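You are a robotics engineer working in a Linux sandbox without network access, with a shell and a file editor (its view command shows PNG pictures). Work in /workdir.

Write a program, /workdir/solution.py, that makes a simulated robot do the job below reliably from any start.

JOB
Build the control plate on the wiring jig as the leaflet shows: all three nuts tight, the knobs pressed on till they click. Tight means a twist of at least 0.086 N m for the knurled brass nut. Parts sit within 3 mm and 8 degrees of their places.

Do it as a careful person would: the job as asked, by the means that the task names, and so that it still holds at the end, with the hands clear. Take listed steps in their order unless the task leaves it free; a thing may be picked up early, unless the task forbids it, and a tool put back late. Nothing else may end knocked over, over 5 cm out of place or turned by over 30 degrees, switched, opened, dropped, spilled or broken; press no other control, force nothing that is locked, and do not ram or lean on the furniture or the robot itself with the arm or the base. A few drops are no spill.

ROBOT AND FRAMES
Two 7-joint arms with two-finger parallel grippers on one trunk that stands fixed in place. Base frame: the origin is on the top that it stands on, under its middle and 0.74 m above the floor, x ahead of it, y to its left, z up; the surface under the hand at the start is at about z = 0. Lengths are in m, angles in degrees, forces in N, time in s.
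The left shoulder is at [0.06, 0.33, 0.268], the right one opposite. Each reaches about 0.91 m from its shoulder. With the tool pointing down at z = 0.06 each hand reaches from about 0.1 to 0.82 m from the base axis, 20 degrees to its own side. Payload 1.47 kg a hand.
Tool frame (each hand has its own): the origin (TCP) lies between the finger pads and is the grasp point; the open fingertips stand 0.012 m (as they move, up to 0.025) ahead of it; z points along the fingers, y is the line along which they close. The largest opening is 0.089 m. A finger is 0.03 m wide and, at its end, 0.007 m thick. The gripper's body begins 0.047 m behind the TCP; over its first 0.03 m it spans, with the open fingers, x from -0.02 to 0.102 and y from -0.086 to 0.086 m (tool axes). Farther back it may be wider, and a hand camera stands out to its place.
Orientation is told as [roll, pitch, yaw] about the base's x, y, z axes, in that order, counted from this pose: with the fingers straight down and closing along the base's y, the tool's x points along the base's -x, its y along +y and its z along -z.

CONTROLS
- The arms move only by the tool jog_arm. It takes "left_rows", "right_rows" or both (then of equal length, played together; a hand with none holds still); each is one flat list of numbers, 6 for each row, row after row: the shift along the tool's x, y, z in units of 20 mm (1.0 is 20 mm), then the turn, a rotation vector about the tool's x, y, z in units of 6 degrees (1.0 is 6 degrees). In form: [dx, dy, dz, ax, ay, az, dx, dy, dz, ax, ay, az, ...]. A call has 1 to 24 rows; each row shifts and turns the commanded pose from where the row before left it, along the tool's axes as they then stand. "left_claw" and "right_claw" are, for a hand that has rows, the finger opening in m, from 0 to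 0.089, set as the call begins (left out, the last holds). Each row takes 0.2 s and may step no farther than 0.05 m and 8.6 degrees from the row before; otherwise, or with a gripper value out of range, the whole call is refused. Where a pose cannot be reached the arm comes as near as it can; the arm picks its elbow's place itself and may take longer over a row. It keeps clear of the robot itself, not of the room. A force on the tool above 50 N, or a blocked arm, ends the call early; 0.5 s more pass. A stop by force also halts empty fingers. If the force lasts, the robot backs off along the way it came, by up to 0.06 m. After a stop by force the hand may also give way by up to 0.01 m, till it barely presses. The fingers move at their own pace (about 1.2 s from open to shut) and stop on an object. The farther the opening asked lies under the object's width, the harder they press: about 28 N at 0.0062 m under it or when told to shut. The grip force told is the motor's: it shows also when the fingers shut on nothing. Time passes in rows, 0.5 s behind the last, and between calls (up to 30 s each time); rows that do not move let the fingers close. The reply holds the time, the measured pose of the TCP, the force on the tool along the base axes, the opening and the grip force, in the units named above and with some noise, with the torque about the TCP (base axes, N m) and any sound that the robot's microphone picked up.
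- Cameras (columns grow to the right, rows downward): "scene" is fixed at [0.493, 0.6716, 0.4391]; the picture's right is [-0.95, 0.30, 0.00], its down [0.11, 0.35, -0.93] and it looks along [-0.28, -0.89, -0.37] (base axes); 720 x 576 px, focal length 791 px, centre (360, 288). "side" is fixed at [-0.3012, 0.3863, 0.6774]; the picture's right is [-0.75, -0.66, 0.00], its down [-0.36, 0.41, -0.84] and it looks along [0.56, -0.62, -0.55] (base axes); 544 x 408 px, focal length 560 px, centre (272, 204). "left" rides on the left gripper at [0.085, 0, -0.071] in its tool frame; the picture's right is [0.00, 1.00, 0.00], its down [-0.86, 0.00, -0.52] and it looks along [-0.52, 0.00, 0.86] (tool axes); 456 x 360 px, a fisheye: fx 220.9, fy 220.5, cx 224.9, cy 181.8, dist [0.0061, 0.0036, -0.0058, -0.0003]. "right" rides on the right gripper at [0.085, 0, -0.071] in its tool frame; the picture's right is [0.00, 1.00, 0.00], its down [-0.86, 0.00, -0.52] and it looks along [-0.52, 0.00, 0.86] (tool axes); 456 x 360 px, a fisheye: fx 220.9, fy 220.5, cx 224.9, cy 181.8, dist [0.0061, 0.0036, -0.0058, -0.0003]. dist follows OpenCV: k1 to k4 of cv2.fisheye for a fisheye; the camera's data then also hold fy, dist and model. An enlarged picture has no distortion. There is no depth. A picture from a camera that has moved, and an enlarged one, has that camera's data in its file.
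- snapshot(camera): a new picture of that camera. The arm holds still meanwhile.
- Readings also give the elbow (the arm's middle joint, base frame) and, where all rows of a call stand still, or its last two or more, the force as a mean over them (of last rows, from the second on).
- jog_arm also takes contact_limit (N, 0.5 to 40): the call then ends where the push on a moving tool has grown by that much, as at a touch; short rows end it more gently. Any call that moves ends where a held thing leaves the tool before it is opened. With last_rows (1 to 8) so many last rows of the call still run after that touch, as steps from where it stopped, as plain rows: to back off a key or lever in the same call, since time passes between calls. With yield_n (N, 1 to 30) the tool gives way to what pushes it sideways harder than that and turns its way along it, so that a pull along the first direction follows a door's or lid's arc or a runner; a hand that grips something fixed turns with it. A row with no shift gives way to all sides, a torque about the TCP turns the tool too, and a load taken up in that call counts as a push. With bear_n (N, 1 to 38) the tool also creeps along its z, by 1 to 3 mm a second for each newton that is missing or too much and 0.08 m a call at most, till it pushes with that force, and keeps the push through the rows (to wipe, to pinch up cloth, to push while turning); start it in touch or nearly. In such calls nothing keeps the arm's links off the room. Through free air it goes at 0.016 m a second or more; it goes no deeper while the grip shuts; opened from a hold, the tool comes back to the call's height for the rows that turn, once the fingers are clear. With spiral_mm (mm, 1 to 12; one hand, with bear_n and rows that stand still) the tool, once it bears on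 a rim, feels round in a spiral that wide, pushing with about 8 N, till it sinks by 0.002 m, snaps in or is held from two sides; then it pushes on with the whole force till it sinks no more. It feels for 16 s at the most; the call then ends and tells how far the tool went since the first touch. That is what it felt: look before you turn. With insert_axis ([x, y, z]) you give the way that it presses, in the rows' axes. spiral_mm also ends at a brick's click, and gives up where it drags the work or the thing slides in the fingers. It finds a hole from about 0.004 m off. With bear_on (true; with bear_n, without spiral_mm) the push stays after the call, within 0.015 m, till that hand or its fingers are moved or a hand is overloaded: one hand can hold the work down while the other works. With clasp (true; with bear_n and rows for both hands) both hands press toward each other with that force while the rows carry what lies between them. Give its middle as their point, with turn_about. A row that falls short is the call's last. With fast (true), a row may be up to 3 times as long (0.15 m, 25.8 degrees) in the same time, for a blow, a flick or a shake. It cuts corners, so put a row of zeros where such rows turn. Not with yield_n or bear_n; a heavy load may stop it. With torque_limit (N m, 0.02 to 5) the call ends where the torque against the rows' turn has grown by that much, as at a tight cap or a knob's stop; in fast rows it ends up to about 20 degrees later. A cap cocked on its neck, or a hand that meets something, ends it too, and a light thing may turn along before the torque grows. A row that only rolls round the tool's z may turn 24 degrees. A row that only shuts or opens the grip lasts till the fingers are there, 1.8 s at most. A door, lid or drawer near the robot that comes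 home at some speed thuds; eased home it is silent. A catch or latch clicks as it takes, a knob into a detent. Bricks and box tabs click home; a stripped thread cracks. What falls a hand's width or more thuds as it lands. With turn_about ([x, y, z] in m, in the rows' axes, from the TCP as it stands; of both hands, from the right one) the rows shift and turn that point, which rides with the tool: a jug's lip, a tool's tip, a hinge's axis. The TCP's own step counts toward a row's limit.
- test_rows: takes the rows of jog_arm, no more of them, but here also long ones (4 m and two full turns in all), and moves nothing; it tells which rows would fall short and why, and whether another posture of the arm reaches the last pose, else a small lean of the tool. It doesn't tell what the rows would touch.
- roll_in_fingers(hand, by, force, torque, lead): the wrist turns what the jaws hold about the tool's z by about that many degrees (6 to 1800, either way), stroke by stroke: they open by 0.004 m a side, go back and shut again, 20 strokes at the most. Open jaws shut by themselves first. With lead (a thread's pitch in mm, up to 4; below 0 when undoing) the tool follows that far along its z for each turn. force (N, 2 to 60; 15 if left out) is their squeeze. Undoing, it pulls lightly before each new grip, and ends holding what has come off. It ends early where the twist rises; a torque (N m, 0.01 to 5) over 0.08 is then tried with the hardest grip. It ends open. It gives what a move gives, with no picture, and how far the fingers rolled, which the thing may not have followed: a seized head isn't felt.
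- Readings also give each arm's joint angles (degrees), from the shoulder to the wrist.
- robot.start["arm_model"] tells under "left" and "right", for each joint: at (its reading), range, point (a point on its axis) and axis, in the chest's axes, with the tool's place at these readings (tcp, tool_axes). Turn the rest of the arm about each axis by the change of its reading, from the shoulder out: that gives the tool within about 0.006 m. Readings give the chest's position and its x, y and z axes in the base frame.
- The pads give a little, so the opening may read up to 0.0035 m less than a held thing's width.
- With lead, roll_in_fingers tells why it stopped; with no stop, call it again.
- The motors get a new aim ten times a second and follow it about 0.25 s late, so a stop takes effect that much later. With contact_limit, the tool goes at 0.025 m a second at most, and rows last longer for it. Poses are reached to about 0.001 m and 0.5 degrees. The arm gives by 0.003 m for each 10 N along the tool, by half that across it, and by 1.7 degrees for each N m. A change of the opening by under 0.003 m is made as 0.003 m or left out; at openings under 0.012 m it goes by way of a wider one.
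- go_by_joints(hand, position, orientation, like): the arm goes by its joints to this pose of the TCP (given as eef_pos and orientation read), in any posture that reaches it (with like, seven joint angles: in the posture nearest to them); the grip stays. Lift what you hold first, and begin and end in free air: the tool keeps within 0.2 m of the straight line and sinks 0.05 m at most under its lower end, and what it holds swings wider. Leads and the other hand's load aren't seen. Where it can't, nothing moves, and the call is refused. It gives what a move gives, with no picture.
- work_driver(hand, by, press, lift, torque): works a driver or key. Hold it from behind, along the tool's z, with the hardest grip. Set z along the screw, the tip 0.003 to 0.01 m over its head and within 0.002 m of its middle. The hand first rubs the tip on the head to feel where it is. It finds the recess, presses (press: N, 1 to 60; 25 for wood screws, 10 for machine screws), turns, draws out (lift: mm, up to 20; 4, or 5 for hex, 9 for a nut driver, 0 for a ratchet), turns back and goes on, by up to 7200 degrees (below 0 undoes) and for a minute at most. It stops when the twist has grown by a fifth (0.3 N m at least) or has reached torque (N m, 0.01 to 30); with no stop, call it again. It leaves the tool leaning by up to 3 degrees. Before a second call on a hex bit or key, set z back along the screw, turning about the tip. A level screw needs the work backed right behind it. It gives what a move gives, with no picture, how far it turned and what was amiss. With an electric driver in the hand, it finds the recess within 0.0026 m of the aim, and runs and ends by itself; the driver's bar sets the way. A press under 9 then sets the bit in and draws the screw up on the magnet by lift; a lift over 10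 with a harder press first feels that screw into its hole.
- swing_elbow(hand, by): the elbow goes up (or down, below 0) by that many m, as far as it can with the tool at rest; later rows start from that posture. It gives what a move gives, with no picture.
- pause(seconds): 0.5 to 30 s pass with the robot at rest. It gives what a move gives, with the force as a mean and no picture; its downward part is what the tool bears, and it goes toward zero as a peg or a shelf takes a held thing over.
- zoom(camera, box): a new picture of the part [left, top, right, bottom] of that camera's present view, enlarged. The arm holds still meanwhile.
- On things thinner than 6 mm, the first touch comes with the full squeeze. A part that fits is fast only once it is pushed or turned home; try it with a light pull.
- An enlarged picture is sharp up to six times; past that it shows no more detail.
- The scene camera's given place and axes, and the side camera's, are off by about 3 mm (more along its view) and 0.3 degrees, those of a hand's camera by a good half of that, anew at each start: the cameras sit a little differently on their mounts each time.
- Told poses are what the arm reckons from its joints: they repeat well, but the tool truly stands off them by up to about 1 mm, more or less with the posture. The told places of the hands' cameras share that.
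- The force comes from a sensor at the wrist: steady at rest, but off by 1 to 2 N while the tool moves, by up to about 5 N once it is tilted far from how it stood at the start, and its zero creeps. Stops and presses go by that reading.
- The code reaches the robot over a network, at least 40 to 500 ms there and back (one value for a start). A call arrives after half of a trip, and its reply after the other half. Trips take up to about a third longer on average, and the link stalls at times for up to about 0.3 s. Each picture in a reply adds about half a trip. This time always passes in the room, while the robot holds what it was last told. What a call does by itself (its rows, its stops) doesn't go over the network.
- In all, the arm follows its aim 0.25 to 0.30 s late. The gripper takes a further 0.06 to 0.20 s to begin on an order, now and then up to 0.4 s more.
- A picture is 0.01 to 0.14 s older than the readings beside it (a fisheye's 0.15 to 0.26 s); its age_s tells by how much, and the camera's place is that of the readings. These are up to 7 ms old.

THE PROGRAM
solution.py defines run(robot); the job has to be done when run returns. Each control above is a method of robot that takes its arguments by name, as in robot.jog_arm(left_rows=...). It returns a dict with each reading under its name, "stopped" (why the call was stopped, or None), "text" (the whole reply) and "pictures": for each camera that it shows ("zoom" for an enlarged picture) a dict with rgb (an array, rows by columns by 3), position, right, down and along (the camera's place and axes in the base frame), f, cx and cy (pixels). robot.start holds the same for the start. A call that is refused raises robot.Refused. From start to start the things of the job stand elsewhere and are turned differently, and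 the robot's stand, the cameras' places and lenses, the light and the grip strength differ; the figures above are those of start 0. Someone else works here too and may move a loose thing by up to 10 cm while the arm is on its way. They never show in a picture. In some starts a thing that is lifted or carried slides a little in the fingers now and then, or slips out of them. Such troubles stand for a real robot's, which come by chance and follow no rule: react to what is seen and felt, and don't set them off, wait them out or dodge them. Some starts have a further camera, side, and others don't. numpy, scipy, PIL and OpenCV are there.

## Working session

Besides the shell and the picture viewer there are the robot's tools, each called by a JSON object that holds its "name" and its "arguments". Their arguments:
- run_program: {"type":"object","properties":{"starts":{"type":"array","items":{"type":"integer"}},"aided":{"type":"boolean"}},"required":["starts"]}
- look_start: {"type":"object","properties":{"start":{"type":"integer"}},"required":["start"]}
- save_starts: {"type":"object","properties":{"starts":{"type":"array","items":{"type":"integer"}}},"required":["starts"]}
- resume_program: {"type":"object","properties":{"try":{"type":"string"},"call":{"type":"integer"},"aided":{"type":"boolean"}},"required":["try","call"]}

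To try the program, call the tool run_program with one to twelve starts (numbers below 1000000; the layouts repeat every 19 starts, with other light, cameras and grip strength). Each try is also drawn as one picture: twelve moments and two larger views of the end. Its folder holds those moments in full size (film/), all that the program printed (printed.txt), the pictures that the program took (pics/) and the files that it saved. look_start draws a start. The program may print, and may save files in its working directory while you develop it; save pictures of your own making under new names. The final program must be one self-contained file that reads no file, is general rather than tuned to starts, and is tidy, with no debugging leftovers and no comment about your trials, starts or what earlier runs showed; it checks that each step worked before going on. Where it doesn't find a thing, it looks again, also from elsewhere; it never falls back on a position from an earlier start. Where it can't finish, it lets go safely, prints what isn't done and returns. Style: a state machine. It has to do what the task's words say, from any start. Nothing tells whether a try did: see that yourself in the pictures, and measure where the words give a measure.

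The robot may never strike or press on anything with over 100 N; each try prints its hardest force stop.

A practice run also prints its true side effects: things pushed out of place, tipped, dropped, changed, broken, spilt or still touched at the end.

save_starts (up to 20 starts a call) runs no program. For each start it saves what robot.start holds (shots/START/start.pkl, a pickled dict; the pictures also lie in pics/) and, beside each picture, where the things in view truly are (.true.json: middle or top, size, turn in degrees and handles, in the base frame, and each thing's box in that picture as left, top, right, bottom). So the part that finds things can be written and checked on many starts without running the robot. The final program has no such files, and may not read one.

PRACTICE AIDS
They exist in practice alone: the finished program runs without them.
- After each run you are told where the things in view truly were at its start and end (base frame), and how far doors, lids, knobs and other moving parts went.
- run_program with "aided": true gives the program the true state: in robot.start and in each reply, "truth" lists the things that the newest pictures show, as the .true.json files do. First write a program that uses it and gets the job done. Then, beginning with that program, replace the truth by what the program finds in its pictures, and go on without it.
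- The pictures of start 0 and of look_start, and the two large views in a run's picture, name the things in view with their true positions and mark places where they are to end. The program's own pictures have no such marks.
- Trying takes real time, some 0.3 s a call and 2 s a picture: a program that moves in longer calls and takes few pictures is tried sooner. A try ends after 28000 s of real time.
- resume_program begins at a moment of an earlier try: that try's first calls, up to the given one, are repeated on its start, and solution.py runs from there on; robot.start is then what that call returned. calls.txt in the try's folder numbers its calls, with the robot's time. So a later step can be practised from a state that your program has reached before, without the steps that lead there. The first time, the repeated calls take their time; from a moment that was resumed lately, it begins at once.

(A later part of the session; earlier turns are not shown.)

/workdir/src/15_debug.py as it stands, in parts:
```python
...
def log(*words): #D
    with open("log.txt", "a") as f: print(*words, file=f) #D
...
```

{"name": "run_program", "arguments": {"starts": [0,1,5,9,12,15]}}

```text
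start 0: the program ran to its end; ended at 1574 s after 842 calls; force stops 0; side effects: bp leaflet was pushed out of place; picture: runs/022_start0/film.png
truly, at the start (base frame, m): control pot middle [0.162, -0.144, 0.017], turned 150.0 degrees; control pot middle [0.438, 0.035, 0.017], turned 178.0 degrees; control pot middle [0.362, 0.151, 0.017], turned 81.0 degrees; control plate middle [0.387, -0.115, 0.015], turned -85.0 degrees; knurled brass nut middle [0.18, -0.25, 0.024], turned 91.0 degrees; black dome knob middle [0.416, -0.124, 0.009], turned -134.0 degrees; knurled brass nut middle [0.229, -0.249, 0.024], turned 91.0 degrees; black dome knob middle [0.46, -0.348, 0.009], turned -23.0 degrees; knurled brass nut middle [0.279, -0.249, 0.024], turned 91.0 degrees; black dome knob middle [0.18, -0.089, 0.009], turned 29.0 degrees; control plate leaflet middle [0.603, -0.174, 0.133], turned -88.0 degrees; plate rest middle [0.387, -0.115, 0.007], turned -85.0 degrees; knob board middle [0.23, -0.277, 0.013], turned -89.0 degrees; pole piece middle [0.394, 0.296, 0.021], turned -90.0 degrees; pole piece middle [0.362, 0.296, 0.021], turned -90.0 degrees; pole piece middle [0.33, 0.296, 0.021], turned -90.0 degrees
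truly, at the end (base frame, m): control pot middle [0.3, -0.115, 0.03], turned -93.0 degrees; control pot middle [0.3, -0.071, 0.03], turned -90.0 degrees; control pot middle [0.301, -0.025, 0.03], turned -92.0 degrees; control plate middle [0.306, -0.071, 0.028], turned -91.0 degrees; knurled brass nut middle [0.306, -0.025, 0.032], turned 92.0 degrees; black dome knob middle [0.305, -0.071, 0.046], turned 136.0 degrees; knurled brass nut middle [0.305, -0.116, 0.032], turned -19.0 degrees; black dome knob middle [0.305, -0.116, 0.046], turned -41.0 degrees; knurled brass nut middle [0.305, -0.071, 0.032], turned -145.0 degrees; black dome knob middle [0.306, -0.025, 0.046], turned -146.0 degrees; plate rest middle [0.387, -0.115, 0.007], turned -85.0 degrees; pole piece middle [0.298, 0.296, 0.021], turned -90.0 degrees; pole piece middle [0.266, 0.296, 0.021], turned -90.0 degrees; pole piece middle [0.33, 0.296, 0.021], turned -90.0 degrees; knob board middle [0.23, -0.277, 0.013], turned -89.0 degrees; pole piece middle [0.362, 0.296, 0.021], turned -90.0 degrees
Trouble in take: the left arm was stopped: stopped in row 3 (left hand): the arm was blocked; the commanded pose is now the measured one
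Trouble in survey: the left arm was stopped: it fell short
The control plate is built.

start 1: the program ran to its end; ended at 1344 s after 706 calls; force stops 0; side effects: none; picture: runs/022_start1/film.png
truly, at the start (base frame, m): control pot middle [0.378, 0.194, 0.017], turned 52.0 degrees; control pot middle [0.274, 0.169, 0.017], turned 87.0 degrees; control pot middle [0.104, 0.114, 0.017], turned -168.0 degrees; control plate middle [0.4, -0.093, 0.015], turned -82.0 degrees; knurled brass nut middle [0.178, -0.247, 0.024], turned 87.0 degrees; black dome knob middle [0.227, -0.285, 0.023], turned -147.0 degrees; knurled brass nut middle [0.228, -0.25, 0.024], turned 87.0 degrees; black dome knob middle [0.428, 0.036, 0.009], turned 29.0 degrees; knurled brass nut middle [0.278, -0.252, 0.024], turned 87.0 degrees; black dome knob middle [0.246, -0.135, 0.009], turned 102.0 degrees; control plate leaflet middle [0.61, -0.045, 0.133], turned -94.0 degrees; plate rest middle [0.4, -0.093, 0.007], turned -82.0 degrees; pole piece middle [0.394, 0.296, 0.021], turned -90.0 degrees; knob board middle [0.226, -0.278, 0.013], turned -93.0 degrees; pole piece middle [0.362, 0.296, 0.021], turned -90.0 degrees; pole piece middle [0.33, 0.296, 0.021], turned -90.0 degrees
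truly, at the end (base frame, m): control pot middle [0.297, -0.025, 0.03], turned -92.0 degrees; control pot middle [0.299, -0.07, 0.03], turned -91.0 degrees; control pot middle [0.301, -0.115, 0.03], turned -92.0 degrees; control plate middle [0.305, -0.071, 0.028], turned -88.0 degrees; knurled brass nut middle [0.306, -0.115, 0.032], turned -146.0 degrees; black dome knob middle [0.302, -0.025, 0.046], turned -69.0 degrees; knurled brass nut middle [0.302, -0.025, 0.032], turned -144.0 degrees; black dome knob middle [0.174, -0.069, 0.009], turned 48.0 degrees; knurled brass nut middle [0.304, -0.07, 0.032], turned -151.0 degrees; black dome knob middle [0.304, -0.07, 0.046], turned -165.0 degrees; knob board middle [0.226, -0.278, 0.013], turned -93.0 degrees; plate rest middle [0.4, -0.093, 0.007], turned -82.0 degrees; pole piece middle [0.266, 0.296, 0.021], turned -90.0 degrees; pole piece middle [0.298, 0.296, 0.021], turned -90.0 degrees; pole piece middle [0.33, 0.296, 0.021], turned -90.0 degrees; pole piece middle [0.362, 0.296, 0.021], turned -90.0 degrees
Trouble in fit_nut: the left arm was stopped: stopped in row 6 (left hand): the held thing left the tool; the commanded pose is now the measured one
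Trouble in fit_knob: the knob is not on the shaft
Trouble in fit_knob: the left arm was stopped: it fell short
Trouble in set_down: the left arm was stopped: it fell short
Trouble in fit_knob: the left arm was stopped: it fell short
Trouble in fit_knob: the knob does not go onto the shaft
Trouble in fit_knob: the left arm was stopped: it fell short
Trouble in set_down: the left arm was stopped: it fell short
Not done: 2 knobs not clicked

start 5: the program ran to its end; ended at 1673 s after 899 calls; force stops 0; side effects: none; picture: runs/022_start5/film.png
truly, at the start (base frame, m): control pot middle [0.154, -0.137, 0.017], turned 107.0 degrees; control pot middle [0.106, -0.025, 0.017], turned -54.0 degrees; control pot middle [0.224, -0.08, 0.017], turned 34.0 degrees; control plate middle [0.389, -0.02, 0.015], turned -92.0 degrees; knurled brass nut middle [0.318, -0.285, 0.024], turned 93.0 degrees; black dome knob middle [0.264, -0.354, 0.009], turned -102.0 degrees; knurled brass nut middle [0.368, -0.282, 0.024], turned 93.0 degrees; black dome knob middle [0.218, -0.009, 0.009], turned -177.0 degrees; knurled brass nut middle [0.418, -0.28, 0.024], turned 93.0 degrees; black dome knob middle [0.218, -0.325, 0.009], turned -79.0 degrees; knob board middle [0.369, -0.31, 0.013], turned -87.0 degrees; control plate leaflet middle [0.614, -0.169, 0.133], turned -86.0 degrees; plate rest middle [0.389, -0.02, 0.007], turned -92.0 degrees; pole piece middle [0.394, 0.296, 0.021], turned -90.0 degrees
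truly, at the end (base frame, m): control pot middle [0.298, -0.071, 0.03], turned -91.0 degrees; control pot middle [0.298, -0.025, 0.03], turned -91.0 degrees; control pot middle [0.298, -0.115, 0.03], turned -91.0 degrees; control plate middle [0.303, -0.071, 0.028], turned -90.0 degrees; knurled brass nut middle [0.303, -0.071, 0.033], turned 177.0 degrees; black dome knob middle [0.26, -0.374, 0.009], turned -5.0 degrees; knurled brass nut middle [0.303, -0.025, 0.033], turned 124.0 degrees; black dome knob middle [0.303, -0.071, 0.046], turned 49.0 degrees; knurled brass nut middle [0.303, -0.115, 0.033], turned -18.0 degrees; black dome knob middle [0.459, 0.18, 0.009], turned 42.0 degrees; pole piece middle [0.394, 0.296, 0.021], turned -90.0 degrees; pole piece middle [0.362, 0.296, 0.021], turned -90.0 degrees; pole piece middle [0.33, 0.296, 0.021], turned -90.0 degrees; pole piece middle [0.394, 0.344, 0.021], turned -90.0 degrees; pole piece middle [0.362, 0.344, 0.021], turned -90.0 degrees; pole piece middle [0.298, 0.296, 0.021], turned -90.0 degrees
Trouble in approach: the pot is no longer at [110. -21.  19.]
Trouble in roll: the nut did not come tight
Trouble in fit_nut: the left arm was stopped: stopped in row 15 (left hand): the held thing left the tool; the commanded pose is now the measured one
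Trouble in fit_knob: the knob is not on the shaft
Trouble in press: the knob did not click
Trouble in fit_knob: the left arm was stopped: stopped in row 1 (left hand): the held thing left the tool; the commanded pose is now the measured one
Trouble in approach: the looks at the knob do not agree
Trouble in approach: the looks at the knob do not agree
Not done: 2 knobs not clicked

start 9: the program ran to its end; ended at 325 s after 348 calls; force stops 0; side effects: none; picture: runs/022_start9/film.png
truly, at the start (base frame, m): control pot middle [0.379, 0.071, 0.017], turned 33.0 degrees; control pot middle [0.038, -0.108, 0.017], turned -110.0 degrees; control pot middle [0.192, -0.279, 0.017], turned -154.0 degrees; control plate middle [0.392, -0.138, 0.015], turned -98.0 degrees; knurled brass nut middle [0.336, -0.373, 0.024], turned 86.0 degrees; black dome knob middle [0.419, -0.441, 0.023], turned 4.0 degrees; knurled brass nut middle [0.386, -0.377, 0.024], turned 86.0 degrees; black dome knob middle [0.326, -0.282, 0.009], turned -163.0 degrees; knurled brass nut middle [0.436, -0.38, 0.024], turned 86.0 degrees; black dome knob middle [0.238, -0.41, 0.009], turned -159.0 degrees; control plate leaflet middle [0.591, -0.099, 0.133], turned -88.0 degrees; plate rest middle [0.392, -0.138, 0.007], turned -98.0 degrees; knob board middle [0.384, -0.404, 0.013], turned -94.0 degrees; pole piece middle [0.394, 0.196, 0.021], turned -90.0 degrees; pole piece middle [0.362, 0.196, 0.021], turned -90.0 degrees; pole piece middle [0.33, 0.196, 0.021], turned -90.0 degrees
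truly, at the end (base frame, m): control pot middle [0.299, -0.125, 0.03], turned -89.0 degrees; control pot middle [0.09, -0.169, 0.017], turned -107.0 degrees; control pot middle [0.3, -0.17, 0.03], turned -90.0 degrees; control plate middle [0.392, -0.138, 0.015], turned -98.0 degrees; knurled brass nut middle [0.336, -0.373, 0.024], turned 86.0 degrees; black dome knob middle [0.419, -0.441, 0.023], turned 4.0 degrees; knurled brass nut middle [0.386, -0.377, 0.024], turned 86.0 degrees; black dome knob middle [0.326, -0.282, 0.009], turned -163.0 degrees; knurled brass nut middle [0.436, -0.38, 0.024], turned 86.0 degrees; black dome knob middle [0.238, -0.41, 0.009], turned -159.0 degrees; plate rest middle [0.392, -0.138, 0.007], turned -98.0 degrees; knob board middle [0.384, -0.404, 0.013], turned -94.0 degrees; pole piece middle [0.266, 0.196, 0.021], turned -90.0 degrees; pole piece middle [0.298, 0.196, 0.021], turned -90.0 degrees; pole piece middle [0.33, 0.196, 0.021], turned -90.0 degrees
Trouble in approach: the pot is no longer at [  42. -110.   19.]
Trouble in set_down: there is no place to put the pot
Trouble in set_down: there is no place to put the pot
Trouble in set_down: there is no place to put the pot
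Trouble in set_down: there is no place to put the pot
Trouble in set_down: there is no place to put the pot
Trouble in set_down: there is no place to put the pot
Trouble in set_down: there is no place to put the pot
Not done: 1 pots not in the jig; 1 plate not on the pots; 3 nuts not tight; 3 knobs not clicked

start 12: the program ran to its end; ended at 1385 s after 683 calls; force stops 0; side effects: none; picture: runs/022_start12/film.png
truly, at the start (base frame, m): control pot middle [0.325, 0.09, 0.017], turned 7.0 degrees; control pot middle [0.383, 0.102, 0.017], turned -142.0 degrees; control pot middle [0.125, -0.127, 0.017], turned -35.0 degrees; control plate middle [0.346, -0.091, 0.015], turned -92.0 degrees; knurled brass nut middle [0.265, -0.302, 0.024], turned 118.0 degrees; black dome knob middle [0.306, -0.069, 0.009], turned -67.0 degrees; knurled brass nut middle [0.309, -0.279, 0.024], turned 118.0 degrees; black dome knob middle [0.186, -0.331, 0.009], turned -110.0 degrees; knurled brass nut middle [0.353, -0.256, 0.024], turned 118.0 degrees; black dome knob middle [0.271, -0.245, 0.009], turned -172.0 degrees; control plate leaflet middle [0.542, -0.022, 0.133], turned -89.0 degrees; plate rest middle [0.346, -0.091, 0.007], turned -92.0 degrees; knob board middle [0.322, -0.304, 0.013], turned -62.0 degrees; pole piece middle [0.344, 0.296, 0.021], turned -90.0 degrees; pole piece middle [0.312, 0.296, 0.021], turned -90.0 degrees
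truly, at the end (base frame, m): control pot middle [0.25, -0.07, 0.03], turned -92.0 degrees; control pot middle [0.249, -0.115, 0.03], turned -92.0 degrees; control pot middle [0.25, -0.025, 0.03], turned -90.0 degrees; control plate middle [0.255, -0.071, 0.028], turned -90.0 degrees; knurled brass nut middle [0.254, -0.115, 0.033], turned -54.0 degrees; black dome knob middle [0.306, -0.069, 0.009], turned -67.0 degrees; knurled brass nut middle [0.255, -0.025, 0.033], turned -109.0 degrees; black dome knob middle [0.186, -0.331, 0.009], turned -110.0 degrees; knurled brass nut middle [0.255, -0.071, 0.033], turned -153.0 degrees; black dome knob middle [0.271, -0.245, 0.009], turned -172.0 degrees; control plate leaflet middle [0.542, -0.022, 0.133], turned -89.0 degrees; plate rest middle [0.346, -0.091, 0.007], turned -92.0 degrees; knob board middle [0.322, -0.304, 0.013], turned -62.0 degrees
Trouble in approach: there is no way to take the knob at [306. -68.   9.]
Trouble in approach: there is no way to take the knob at [307. -68.   9.]
Trouble in approach: there is no way to take the knob at [306. -67.   9.]
Trouble in approach: there is no way to take the knob at [307. -68.   9.]
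Trouble in approach: there is no way to take the knob at [306. -68.   9.]
Trouble in approach: there is no way to take the knob at [307. -68.   9.]
Trouble in approach: there is no way to take the knob at [309. -67.   9.]
Trouble in approach: there is no way to take the knob at [307. -68.   9.]
Not done: 3 knobs not clicked

start 15: the program ran to its end; ended at 1689 s after 838 calls; force stops 1, the hardest at 50 N; side effects: none; picture: runs/022_start15/film.png
truly, at the start (base frame, m): control pot middle [0.316, 0.084, 0.017], turned -82.0 degrees; control pot middle [0.092, 0.018, 0.017], turned 70.0 degrees; control pot middle [0.33, 0.175, 0.017], turned 27.0 degrees; control plate middle [0.381, -0.039, 0.015], turned -82.0 degrees; knurled brass nut middle [0.217, -0.306, 0.024], turned 94.0 degrees; black dome knob middle [0.378, -0.039, 0.026], turned 160.0 degrees; knurled brass nut middle [0.267, -0.303, 0.024], turned 94.0 degrees; black dome knob middle [0.124, -0.217, 0.009], turned 147.0 degrees; knurled brass nut middle [0.317, -0.3, 0.024], turned 94.0 degrees; black dome knob middle [0.407, -0.269, 0.009], turned -127.0 degrees; control plate leaflet middle [0.541, -0.038, 0.133], turned -89.0 degrees; knob board middle [0.269, -0.331, 0.013], turned -86.0 degrees; plate rest middle [0.381, -0.039, 0.007], turned -82.0 degrees; pole piece middle [0.344, 0.246, 0.021], turned -90.0 degrees; pole piece middle [0.312, 0.246, 0.021], turned -90.0 degrees; pole piece middle [0.344, 0.294, 0.021], turned -90.0 degrees
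truly, at the end (base frame, m): control pot middle [0.25, -0.12, 0.03], turned -91.0 degrees; control pot middle [0.249, -0.075, 0.03], turned -93.0 degrees; control pot middle [0.248, -0.165, 0.03], turned -93.0 degrees; control plate middle [0.254, -0.121, 0.028], turned -91.0 degrees; knurled brass nut middle [0.253, -0.165, 0.032], turned -126.0 degrees; black dome knob middle [0.253, -0.165, 0.046], turned -41.0 degrees; knurled brass nut middle [0.255, -0.12, 0.032], turned -169.0 degrees; black dome knob middle [0.255, -0.12, 0.046], turned 116.0 degrees; knurled brass nut middle [0.254, -0.075, 0.032], turned -87.0 degrees; black dome knob middle [0.254, -0.075, 0.046], turned -147.0 degrees; plate rest middle [0.382, -0.039, 0.007], turned -82.0 degrees; control plate leaflet middle [0.541, -0.038, 0.133], turned -89.0 degrees; pole piece middle [0.28, 0.246, 0.021], turned -90.0 degrees; pole piece middle [0.312, 0.246, 0.021], turned -90.0 degrees; pole piece middle [0.248, 0.246, 0.021], turned -90.0 degrees; pole piece middle [0.344, 0.246, 0.021], turned -90.0 degrees
Trouble in press: the knob did not click
Trouble in press: the knob did not click
The control plate is built.
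```

```bash
cd /workdir; cat > dev/lg.py <<'EOF'
"""lg.py RUN from_t to_t : compact log"""
import sys,glob,re
f=glob.glob(f'/workdir/runs/{sys.argv[1]}/log.txt')[0]; a=float(sys.argv[2]); b=float(sys.argv[3]) if len(sys.argv)>3 else 1e9
t=0; out=[]
for l in open(f):
    l=re.sub(r'\s+',' ',l.strip()).replace('[ ','[').replace(' ]',']')
    m=re.match(r'--- (\w+) t=(\d+)',l)
    if m: t=int(m[2]); l=f'<{m[1]} {t}>'
    if not a<=t<=b or l.startswith(('<choose','boards')): continue
    if l.startswith('[v') and out: out[-1]+=' '+l
    elif out and out[-1].endswith('>'): out[-1]+=' '+l
    else: out.append(l)
print('\n'.join(x[:230] for x in out))
EOF
python3 dev/lg.py 022_start0 1000 1400
```

```text
<straighten 1068> seated? plate 0 off [-1.3 0. -0.] lean 0.3 yaw 1.0 s0.68 [v037]
seated? plate 0 off [0.5 -0.4 -0.] lean 0.2 yaw -0.3 s0.69 [v038]
<approach 1092> grasp left knob [417.5 -123.9 30.] yaw 180 tilt 0 open 28.7 cost 0.2
look knob upright [415.9 -124.1 9.] moved [-1.6 -0.2 0.] yaw 0 floor 0.0 s0.64 [v039]
grasp left knob [419.9 -124.1 30.] yaw 180 tilt 0 open 28.7 cost 1.0
<take 1098> at grasp off [0.4 0.3 0.2]
width 18.7
<fit_knob 1112> held [-5.5 -1. 30.2] moved [-1.3 -0.9 0.] lean 1.0 yaw -89.7 s0.68 [v040]
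stem [-0.1 -0.1 0.] s0.88 [v041]
lowered to 45.7 touch True off [-0.1 -0.]
spiral to 37.9 off [-0.2 0.4] stopped in row 3 (left hand): it sank and bears again, or is held from two sides; the commanded pose is now the measured one
seated? knob 0 off [-0.4 0.3 0.] lean 0.0 yaw 0.0 s0.59 [v042]
<press 1129> knob top 56.1 []
pressed 15 55.7 [-3.1 4.4 15.1] []
pressed 26 54.5 [-6.1 9.4 26.6] ['heard: snap']
seated? knob 0 off [0. -0.4 0.] lean 0.0 yaw 0.0 s0.66 [v043]
<approach 1141> grasp left knob [181.1 -88.5 30.] yaw 75 tilt 0 open 28.7 cost 0.0
look knob inverted [180.2 -90.4 9.] moved [-0.9 -2. 0.] yaw 0 floor 0.0 s0.65 [v044]
grasp left knob [184.1 -75.9 26.9] yaw 75 tilt 60.0 open 28.7 cost 0.0
look knob inverted [180.9 -86.6 9.] moved [0.7 3.8 0.] yaw 0 floor 0.0 s0.69 [v045]
grasp left knob [184.8 -72.1 26.9] yaw 75 tilt 60.0 open 28.7 cost 0.0
<take 1151> at grasp off [-0.2 -0.3 0.4]
width 18.7
<set_down 1161> set down at [468.6 179.6 14.8] lean 100 touch True
<approach 1172> grasp left knob [444.7 179.7 27.3] yaw 180 tilt 60.0 open 28.7 cost 0.0
look knob lying [461.4 181.7 9.3] moved [1.7 2. -0.] yaw 1 floor 0.0 s0.78 [v046]
grasp left knob [473.1 181.9 29.6] yaw 1 tilt 50 open 28.7 cost 4.2
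look knob lying [463.2 182.1 9.3] moved [1.8 0.5 0.] yaw 1 floor 0.0 s0.84 [v047]
grasp left knob [478.2 182.3 27.3] yaw 1 tilt 60.0 open 28.7 cost 1.2
<take 1194> move stopped in row 3 (left hand): the arm was blocked; the commanded pose is now the measured one [476. 180.8 71.7] [476. 180.8 71.7] 0
TROUBLE in take: the left arm was stopped: stopped in row 3 (left hand): the arm was blocked; the commanded pose is now the measured one
<recover 1196> seated? knob -1 off [-4.7 -1.9 -0.] lean 0.0 yaw 0.0 s0.26 [v048]
seated? knob 1 off [-4.3 -2.2 0.] lean 0.0 yaw 0.0 s0.26 [v049]
<survey 1207> move None [280. -121.7 277.2] [278.9 -195. 276.2] 0
TROUBLE in survey: the left arm was stopped: it fell short
<recover 1229> seated? knob -1 off [-4.8 1.7 -0.] lean 0.0 yaw 0.0 s0.29 [v050]
seated? knob 1 off [-2.8 -1.9 0.] lean 0.0 yaw 0.0 s0.27 [v051]
<survey 1237> <take_stock 1275> knob lying [461.3 180.9 9.4] yaw -91 floor 0.0 s0.64
knob upright [461.1 -347.3 9.] yaw 0 floor 0.0 s0.77
<approach 1275> grasp left knob [461. 169.2 29.6] yaw -91 tilt 50 open 28.7 cost 3.1
look knob lying [462.7 181. 9.3] moved [1.5 0.1 -0.] yaw 1 floor 0.0 s0.76 [v052]
grasp left knob [474.4 181.1 29.6] yaw 1 tilt 50 open 28.7 cost 4.4
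look knob lying [463.2 182. 9.3] moved [0.5 1.1 0.] yaw 1 floor 0.0 s0.84 [v053]
grasp left knob [478.2 182.2 27.3] yaw 1 tilt 60.0 open 28.7 cost 1.2
<take 1305> at grasp off [-0. -0.3 -0.7]
width 18.7
<set_down 1315> set down at [181. -81. 3.1] lean 9 touch True
<approach 1328> grasp left knob [180.2 -79.8 30.] yaw 120 tilt 0 open 28.7 cost 0.0
look knob lying [182.9 -82.5 9.3] moved [2.7 -2.7 0.3] yaw -59 floor 0.0 s0.65 [v054]
grasp left knob [182.9 -82.5 30.3] yaw 121 tilt 0 open 28.7 cost 10.0
<take 1332> at grasp off [0.2 -0.4 0.3]
width 18.7
<set_down 1342> set down at [175.4 -73.1 9.4] lean 90 touch True
<approach 1348> grasp left knob [179.9 -80.9 30.3] yaw 120 tilt 0 open 28.7 cost 10.0
look knob upright [179.1 -77.1 9.] moved [-0.7 3.8 -0.3] yaw 0 floor 0.0 s0.66 [v055]
grasp left knob [179.1 -77.1 30.] yaw 120 tilt 0 open 28.7 cost 0.0
<take 1351> at grasp off [0.1 -0.4 -0.2]
width 18.7
<fit_knob 1361> held [-0.5 -0.8 29.8] moved [-0.4 -0.8 -0.] lean 0.9 yaw -29.7 s0.66 [v056]
stem [0.6 0.1 0.] s0.90 [v057]
lowered to 45.9 touch True off [0.2 -0.1]
spiral to 37.7 off [-0.8 0.5] stopped in row 3 (left hand): it sank and bears again, or is held from two sides; the commanded pose is now the measured one
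seated? knob -1 off [0.1 0.5 0.] lean 0.0 yaw 0.0 s0.64 [v058]
<press 1376> knob top 55.9 []
pressed 15 55.5 [-2.4 4.9 15.4] []
pressed 26 54.5 [-2.8 8.5 25.3] ['heard: snap']
seated? knob -1 off [0.8 0.1 0.] lean 0.0 yaw 0.0 s0.69 [v059]
<approach 1387> grasp left knob [461.1 -346.5 32.4] yaw 90 tilt 22 open 28.7 cost 12.2
look knob inverted [461. -348.6 9.] moved [-0.2 -1.3 0.] yaw 0 floor 0.0 s0.64 [v060]
grasp left knob [457.1 -334. 26.9] yaw 105 tilt 60.0 open 28.7 cost 0.0
look knob upright [460.8 -347.5 9.] moved [-0.2 1.1 0.] yaw 0 floor 0.0 s0.64 [v061]
grasp left knob [460.6 -346.7 32.4] yaw 105 tilt 22 open 28.7 cost 12.2
look knob upright [460.5 -346.7 9.] moved [-0.3 0.8 0.] yaw 0 floor 0.0 s0.64 [v062]
grasp left knob [460.2 -345.9 32.4] yaw 105 tilt 22 open 28.7 cost 12.2
```

View /workdir/runs/022_start0/film.png

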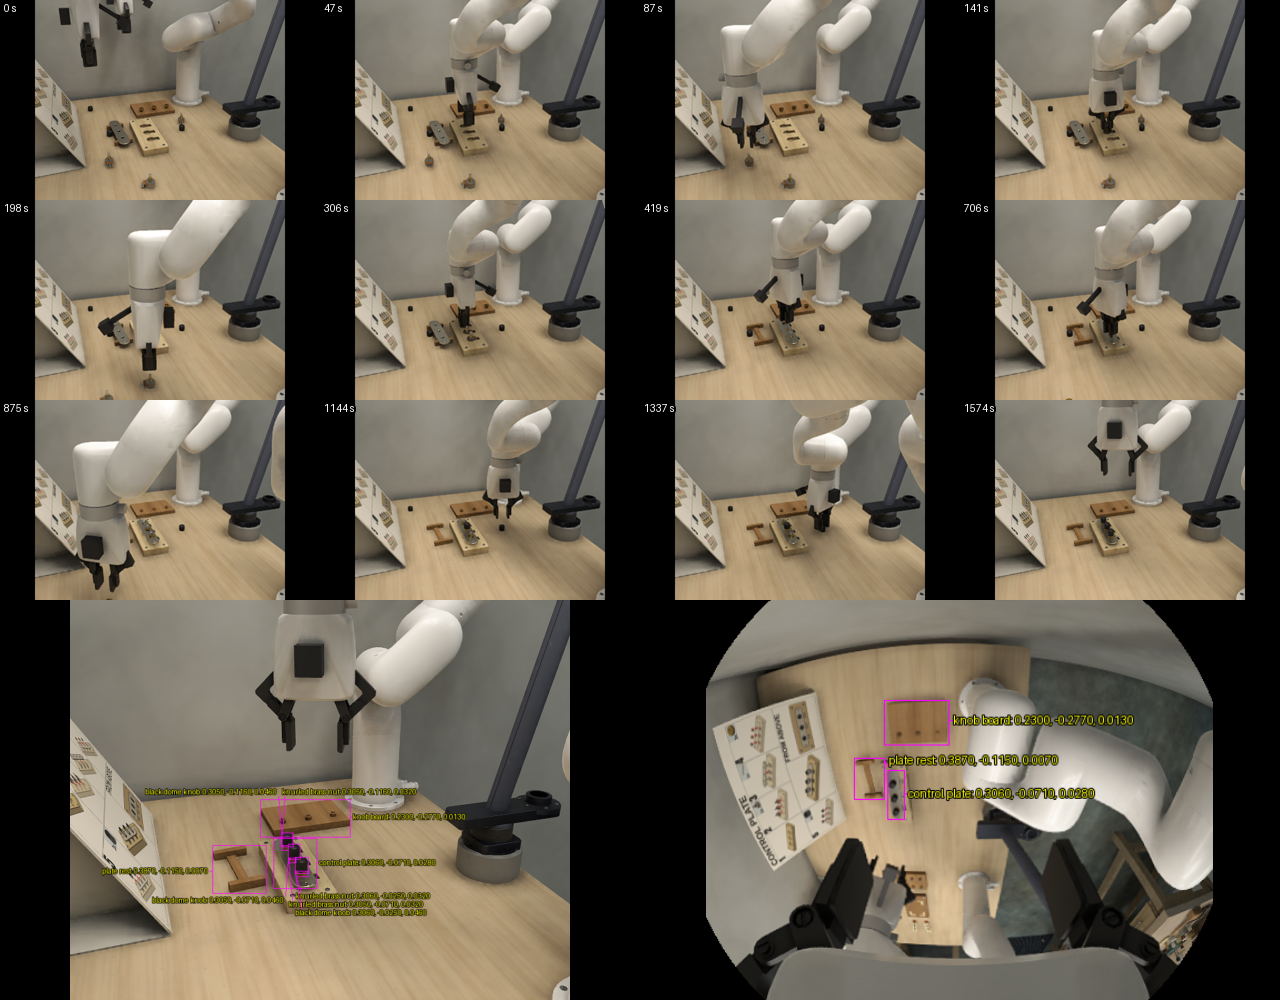

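```bash
cd /workdir; ls; wc -l src/*.py; cat build.sh; cat src/10_head.py src/15_debug.py src/20_arm.py
```

```text
__pycache__
build.sh
dev
exp
pics
runs
shots
solution.py
src
start0
view
   50 src/10_head.py
   12 src/15_debug.py
  226 src/20_arm.py
  172 src/25_shapes.py
  146 src/30_picture.py
  141 src/40_survey.py
  256 src/50_bench.py
  189 src/60_plan.py
  419 src/70_job.py
 1611 total
#!/bin/sh
# usage: build.sh [experiment file appended at the end]
cd /workdir; cat src/*.py $1 > solution.py; python3 -m py_compile solution.py
"""Builds the control plate on the wiring jig: pots, plate, nuts, knobs.

The left hand does the assembly and finds everything with its own camera; the
right hand only fetches what the left cannot reach.  Lengths are in mm, angles
in degrees, forces in N, all in the base frame unless a name says otherwise.
"""
from dataclasses import dataclass, field, replace
from itertools import product

import cv2
import numpy as np
from scipy.spatial.transform import Rotation

UP = np.array([0.0, 0.0, 1.0])


class Trouble(Exception):
    """A step did not work out; the state machine decides what comes next."""


def turn(axis, degrees):
    return Rotation.from_euler(axis, degrees, degrees=True).as_matrix()


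def swivel(vector):
    """The rotation matrix of a rotation vector in radians."""
    return Rotation.from_rotvec(vector).as_matrix()


def bearing(vector):
    return float(np.degrees(np.arctan2(vector[1], vector[0])))


def level(degrees):
    """The level unit vector with this bearing."""
    return np.array([np.cos(np.radians(degrees)), np.sin(np.radians(degrees)), 0.0])


def wrap(degrees, period=360.0):
    return (degrees + period / 2) % period - period / 2


def apart(a, b):
    """The distance of two points, seen from above."""
    return float(np.hypot(a[0] - b[0], a[1] - b[1]))


def at_height(point, z):
    return np.array([point[0], point[1], z], float)

np.set_printoptions(precision=1, suppress=True, linewidth=200) #D
SHOWN = [0] #D
def log(*words): #D
    with open("log.txt", "a") as f: print(*words, file=f) #D
def show(picture, tag, *bodies, others=()): #D
    im = picture.rgb[..., ::-1].copy(); SHOWN[0] += 1 #D
    for b in bodies: #D
        for a in picture.outline(b, others)[1]: cv2.circle(im, (int(a[0] * 16), int(a[1] * 16)), 12, (0, 255, 0), -1, cv2.LINE_AA, 4) #D
    cv2.imwrite(f"v{SHOWN[0]:03d}_{tag}.jpg", im); log(f"      [v{SHOWN[0]:03d}]") #D
def log_bench(b): #D
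    for t in b.loose: log(f"  {t.kind} {t.posture} {t.middle} yaw {t.body.yaw:.0f} floor {t.floor} s{t.score:.2f}") #D
    log("  boards", [(x.p[:2].round().tolist(), (2 * x.shape.boxes[0][1][:2]).round().tolist()) for x in b.boards], "leaflets", [(x.p[:2].round().tolist(), round(x.yaw), round(x.shape.boxes[0][1][1])) for x in b.leaflets]) #D

# ------------------------------------------------------------------ the arms

SHOULDER = {"left": np.array([60.0, 330.0, 268.0]), "right": np.array([60.0, -330.0, 268.0])}
FINGERS_DOWN = np.diag([-1.0, 1.0, -1.0])
CAMERA_PLACE = np.array([85.0, 0.0, -71.0])
TIP = 25.4                      # how far the fingertips stand ahead of the TCP when nearly shut


def tip_ahead(opening):
    return float(np.interp(opening, [0, 10, 20, 30, 40, 60, 89], [24.7, 25.3, 25.5, 25.1, 24.5, 21.5, 12.4]))


@dataclass
class Pose:
    """A TCP pose with level jaws: the yaw, then a tilt about the closing line."""
    p: np.ndarray
    yaw: float
    tilt: float = 0.0

    @property
    def R(self):
        return turn("z", self.yaw) @ turn("y", self.tilt) @ FINGERS_DOWN

    def shifted(self, by):
        return replace(self, p=self.p + by)

    def at_height(self, z):
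        return replace(self, p=at_height(self.p, z))

    @staticmethod
    def placing(tool_point, point, yaw, tilt=0.0):
        """The pose that puts a point given in tool axes at a point of the room."""
        pose = Pose(np.asarray(point, float), yaw, tilt)
        return pose.shifted(-pose.R @ tool_point)


class Arm:
    """One arm with its gripper and camera; it keeps track of the commanded pose."""

    def __init__(self, robot, name, readings):
        self.robot, self.name, self.readings = robot, name, readings
        self.shoulder = SHOULDER[name]
        self.lens = robot.start["pictures"][name]
        self.camera_place = (1000 * np.array(self.lens["position"]) - self.p) @ self.R
        self.camera_axes = np.array([self.lens[axis] for axis in ("right", "down", "along")]) @ self.R
        self.mount = np.zeros(6)    # camera's error: shift (mm) and turn (rad) in its own axes
        self.heard = []
        self.resync()

    def read(self, what):
        return np.array(self.readings[f"{self.name}_{what}"], float)

    @property
    def p(self):
        return 1000 * self.read("eef_pos")

    @property
    def R(self):
        return turn("xyz", self.read("orientation")) @ FINGERS_DOWN

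    @property
    def opening(self):
        return 1000 * float(self.read("width"))

    @property
    def squeezing(self):
        return float(self.read("finger_force")) > 8 and self.opening > 2.5

    @property
    def pose(self):
        """The commanded pose, its yaw counted the way that the wrist is wound."""
        p, R = self.aim
        yaw = bearing(R[:, 1]) - 90
        wrist = self.read("joint angles")[6] * (1 if self.name == "left" else -1)
        wound = bearing(p - self.shoulder) + 180 + wrist
        tilt = np.degrees(np.arctan2(R[2, 0], -R[2, 2]))
        return Pose(p.copy(), wound + wrap(yaw - wound), float(tilt))

    def resync(self):
        self.aim = (self.p, self.R)

    def call(self, control, **arguments):
        """Runs a control that moves this arm; returns the reply."""
        reply = getattr(self.robot, control)(**arguments)
        self.readings.update(reply)
        self.heard += [line for line in reply["text"].splitlines() if line.startswith("heard")]
        return reply

    def winding(self, pose):
        """The pose's yaw from the arm's heading; the wrist allows 5 to 355."""
        return (pose.yaw - bearing(pose.p - self.shoulder)) % 360

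    def path(self, poses, step, turn_step=7.0):
        """Small steps through the poses, turning the way that the wrist allows."""
        steps, last = [], self.pose
        for pose in poses:
            yaw = bearing(pose.p - self.shoulder) + self.winding(pose)
            angle = np.hypot(yaw - last.yaw, pose.tilt - last.tilt)
            count = int(np.ceil(max(np.linalg.norm(pose.p - last.p) / step, angle / turn_step, 1)))
            steps += [Pose(last.p + k * (pose.p - last.p), last.yaw + k * (yaw - last.yaw),
                           last.tilt + k * (pose.tilt - last.tilt)) for k in np.arange(1, count + 1) / count]
            last = steps[-1]
        return steps

    def rows(self, steps):
        rows, (p, R) = [], self.aim
        for pose in steps:
            spin = Rotation.from_matrix(R.T @ pose.R).as_rotvec(degrees=True)
            rows.append(np.r_[R.T @ (pose.p - p) / 20, spin / 6])
            p, R = pose.p, pose.R
        return rows

    def astray(self, mm, degrees):
        """Whether the tool is farther than this from the commanded pose."""
        p, R = self.aim
        return np.linalg.norm(p - self.p) > mm or np.degrees(Rotation.from_matrix(R.T @ self.R).magnitude()) > degrees

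    def may_reach(self, pose):
        """A quick guess whether the pose is within the arm's span and the wrist's range."""
        flange = pose.p - 247 * pose.R[:, 2]
        outward = level(bearing(flange - self.shoulder))
        across = outward - pose.R[:, 2] * (outward @ pose.R[:, 2])
        wrist = flange - 76 * across / max(np.linalg.norm(across), 1e-6) - self.shoulder
        return 125 < np.hypot(*wrist[:2]) and np.linalg.norm(wrist) < 640 and 15 < self.winding(pose) < 345

    def reaches(self, *poses):
        """Whether the arm can go through these poses, clear of the robot itself."""
        rows = self.rows(self.path(poses, 400, 60))
        try:
            reply = self.robot.test_rows(**{f"{self.name}_rows": np.ravel(rows).tolist()})
        except self.robot.Refused:
            return False
        return reply["text"].startswith("every row is in reach")

    def jog(self, rows, opening=None, **options):
        """Plays up to 24 rows; returns why they were stopped, or None."""
        if opening is not None:
            options[f"{self.name}_claw"] = opening / 1000
        stop = self.call("jog_arm", **{f"{self.name}_rows": np.ravel(rows).tolist()}, **options)["stopped"]
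        start, R = self.aim
        p = start
        for row in rows:
            p, R = p + 20 * R @ row[:3], R @ swivel(np.radians(6 * row[3:]))
        if stop and "on the row's line" in stop:
            way = (p - start) / max(np.linalg.norm(p - start), 1e-9)
            p = start + way * (way @ (self.p - start))
        self.aim = (p, R)
        if stop and "on the row's line" not in stop:
            self.resync()
        return stop

    def move(self, *poses, step=36.0, opening=None):
        """Goes through the poses in free air."""
        steps, mends = self.path(poses, step), 0
        while steps:
            stop = self.jog(self.rows(steps[:23]) + [np.zeros(6)], opening)
            steps = steps[23:]
            if stop or self.astray(12, 4) or mends > 3:
                log("move", stop, self.p, self.aim[0], mends) #D
                self.resync()
                raise Trouble(f"the {self.name} arm was stopped: {stop or 'it fell short'}")
            if self.astray(1.8, 0.7):
                self.resync()
                mends += not steps
                steps = self.path(steps[:1] or poses[-1:], step) + steps[1:]

    def grip(self, opening):
        self.jog([np.zeros(6)], opening)

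    def look(self, points):
        """An enlarged picture that takes in these points of the room, once the arm is at rest."""
        self.call("pause", seconds=0.5)
        q = ((np.asarray(points, float) - self.p) @ self.R - self.camera_place) @ self.camera_axes.T
        off_axis = np.maximum(np.hypot(q[:, 0], q[:, 1]), 1e-9)
        angle = np.arctan2(off_axis, q[:, 2])
        radius = angle * (1 + np.polyval(np.r_[self.lens["dist"][::-1], 0], angle ** 2))
        pixels = [self.lens["cx"], self.lens["cy"]] + self.lens["f"] * q[:, :2] * (radius / off_axis)[:, None]
        size = np.array(self.lens["rgb"].shape[1::-1], float)
        half = np.clip(np.ptp(pixels, axis=0).max() / 2, size[0] / 12, size[1] / 2)
        middle = np.clip((pixels.min(0) + pixels.max(0)) / 2, half, size - half)
        reply = self.robot.zoom(camera=self.name, box=np.r_[middle - half, middle + half].tolist())
        return Picture(reply["pictures"]["zoom"], self)

    def look_at(self, point, radius):
        return self.look(np.asarray(point) + radius * np.r_[np.eye(3), -np.eye(3)])

    def settle(self, pose, within=0.3, tries=5):
        """Goes to the pose and trims away what the joints' friction leaves of the way."""
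        aim = pose
        for _ in range(tries):
            self.move(aim)
            miss = self.p - pose.p
            if np.hypot(*miss[:2]) < within:
                break
            aim = aim.shifted(-0.6 * miss)

    def feel(self, way, limit=3.0, step=2.5):
        """Goes this way slowly; tells whether it touched something."""
        steps = self.path([self.pose.shifted(way)], step)
        for first in range(0, len(steps), 24):
            stop = self.jog(self.rows(steps[first:first + 24]), contact_limit=limit)
            if stop and "as much as was asked" not in stop:
                raise Trouble(f"the {self.name} arm was stopped: {stop}")
            if stop:
                return True
        return False

    def bear(self, force, rows=3, **options):
        """Pushes along the fingers with this force; with spiral_mm it feels for a hole meanwhile."""
        self.jog([np.zeros(6)] * rows, bear_n=force, **options)
        self.resync()

    def rise(self, height):
        """Goes straight up from wherever the tool is, also out of a push."""
        self.jog(self.rows(self.path([self.pose.shifted(height * UP)], max(10, height / 20))) + [np.zeros(6)])
        if self.astray(1.8, 0.7):
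            self.resync()

    def in_hand(self, body):
        """A body of the room, told in the tool's axes."""
        return Body(body.shape, (body.p - self.p) @ self.R, self.R.T @ body.R)

    def in_room(self, held):
        return Body(held.shape, self.p + self.R @ held.p, self.R @ held.R)
```

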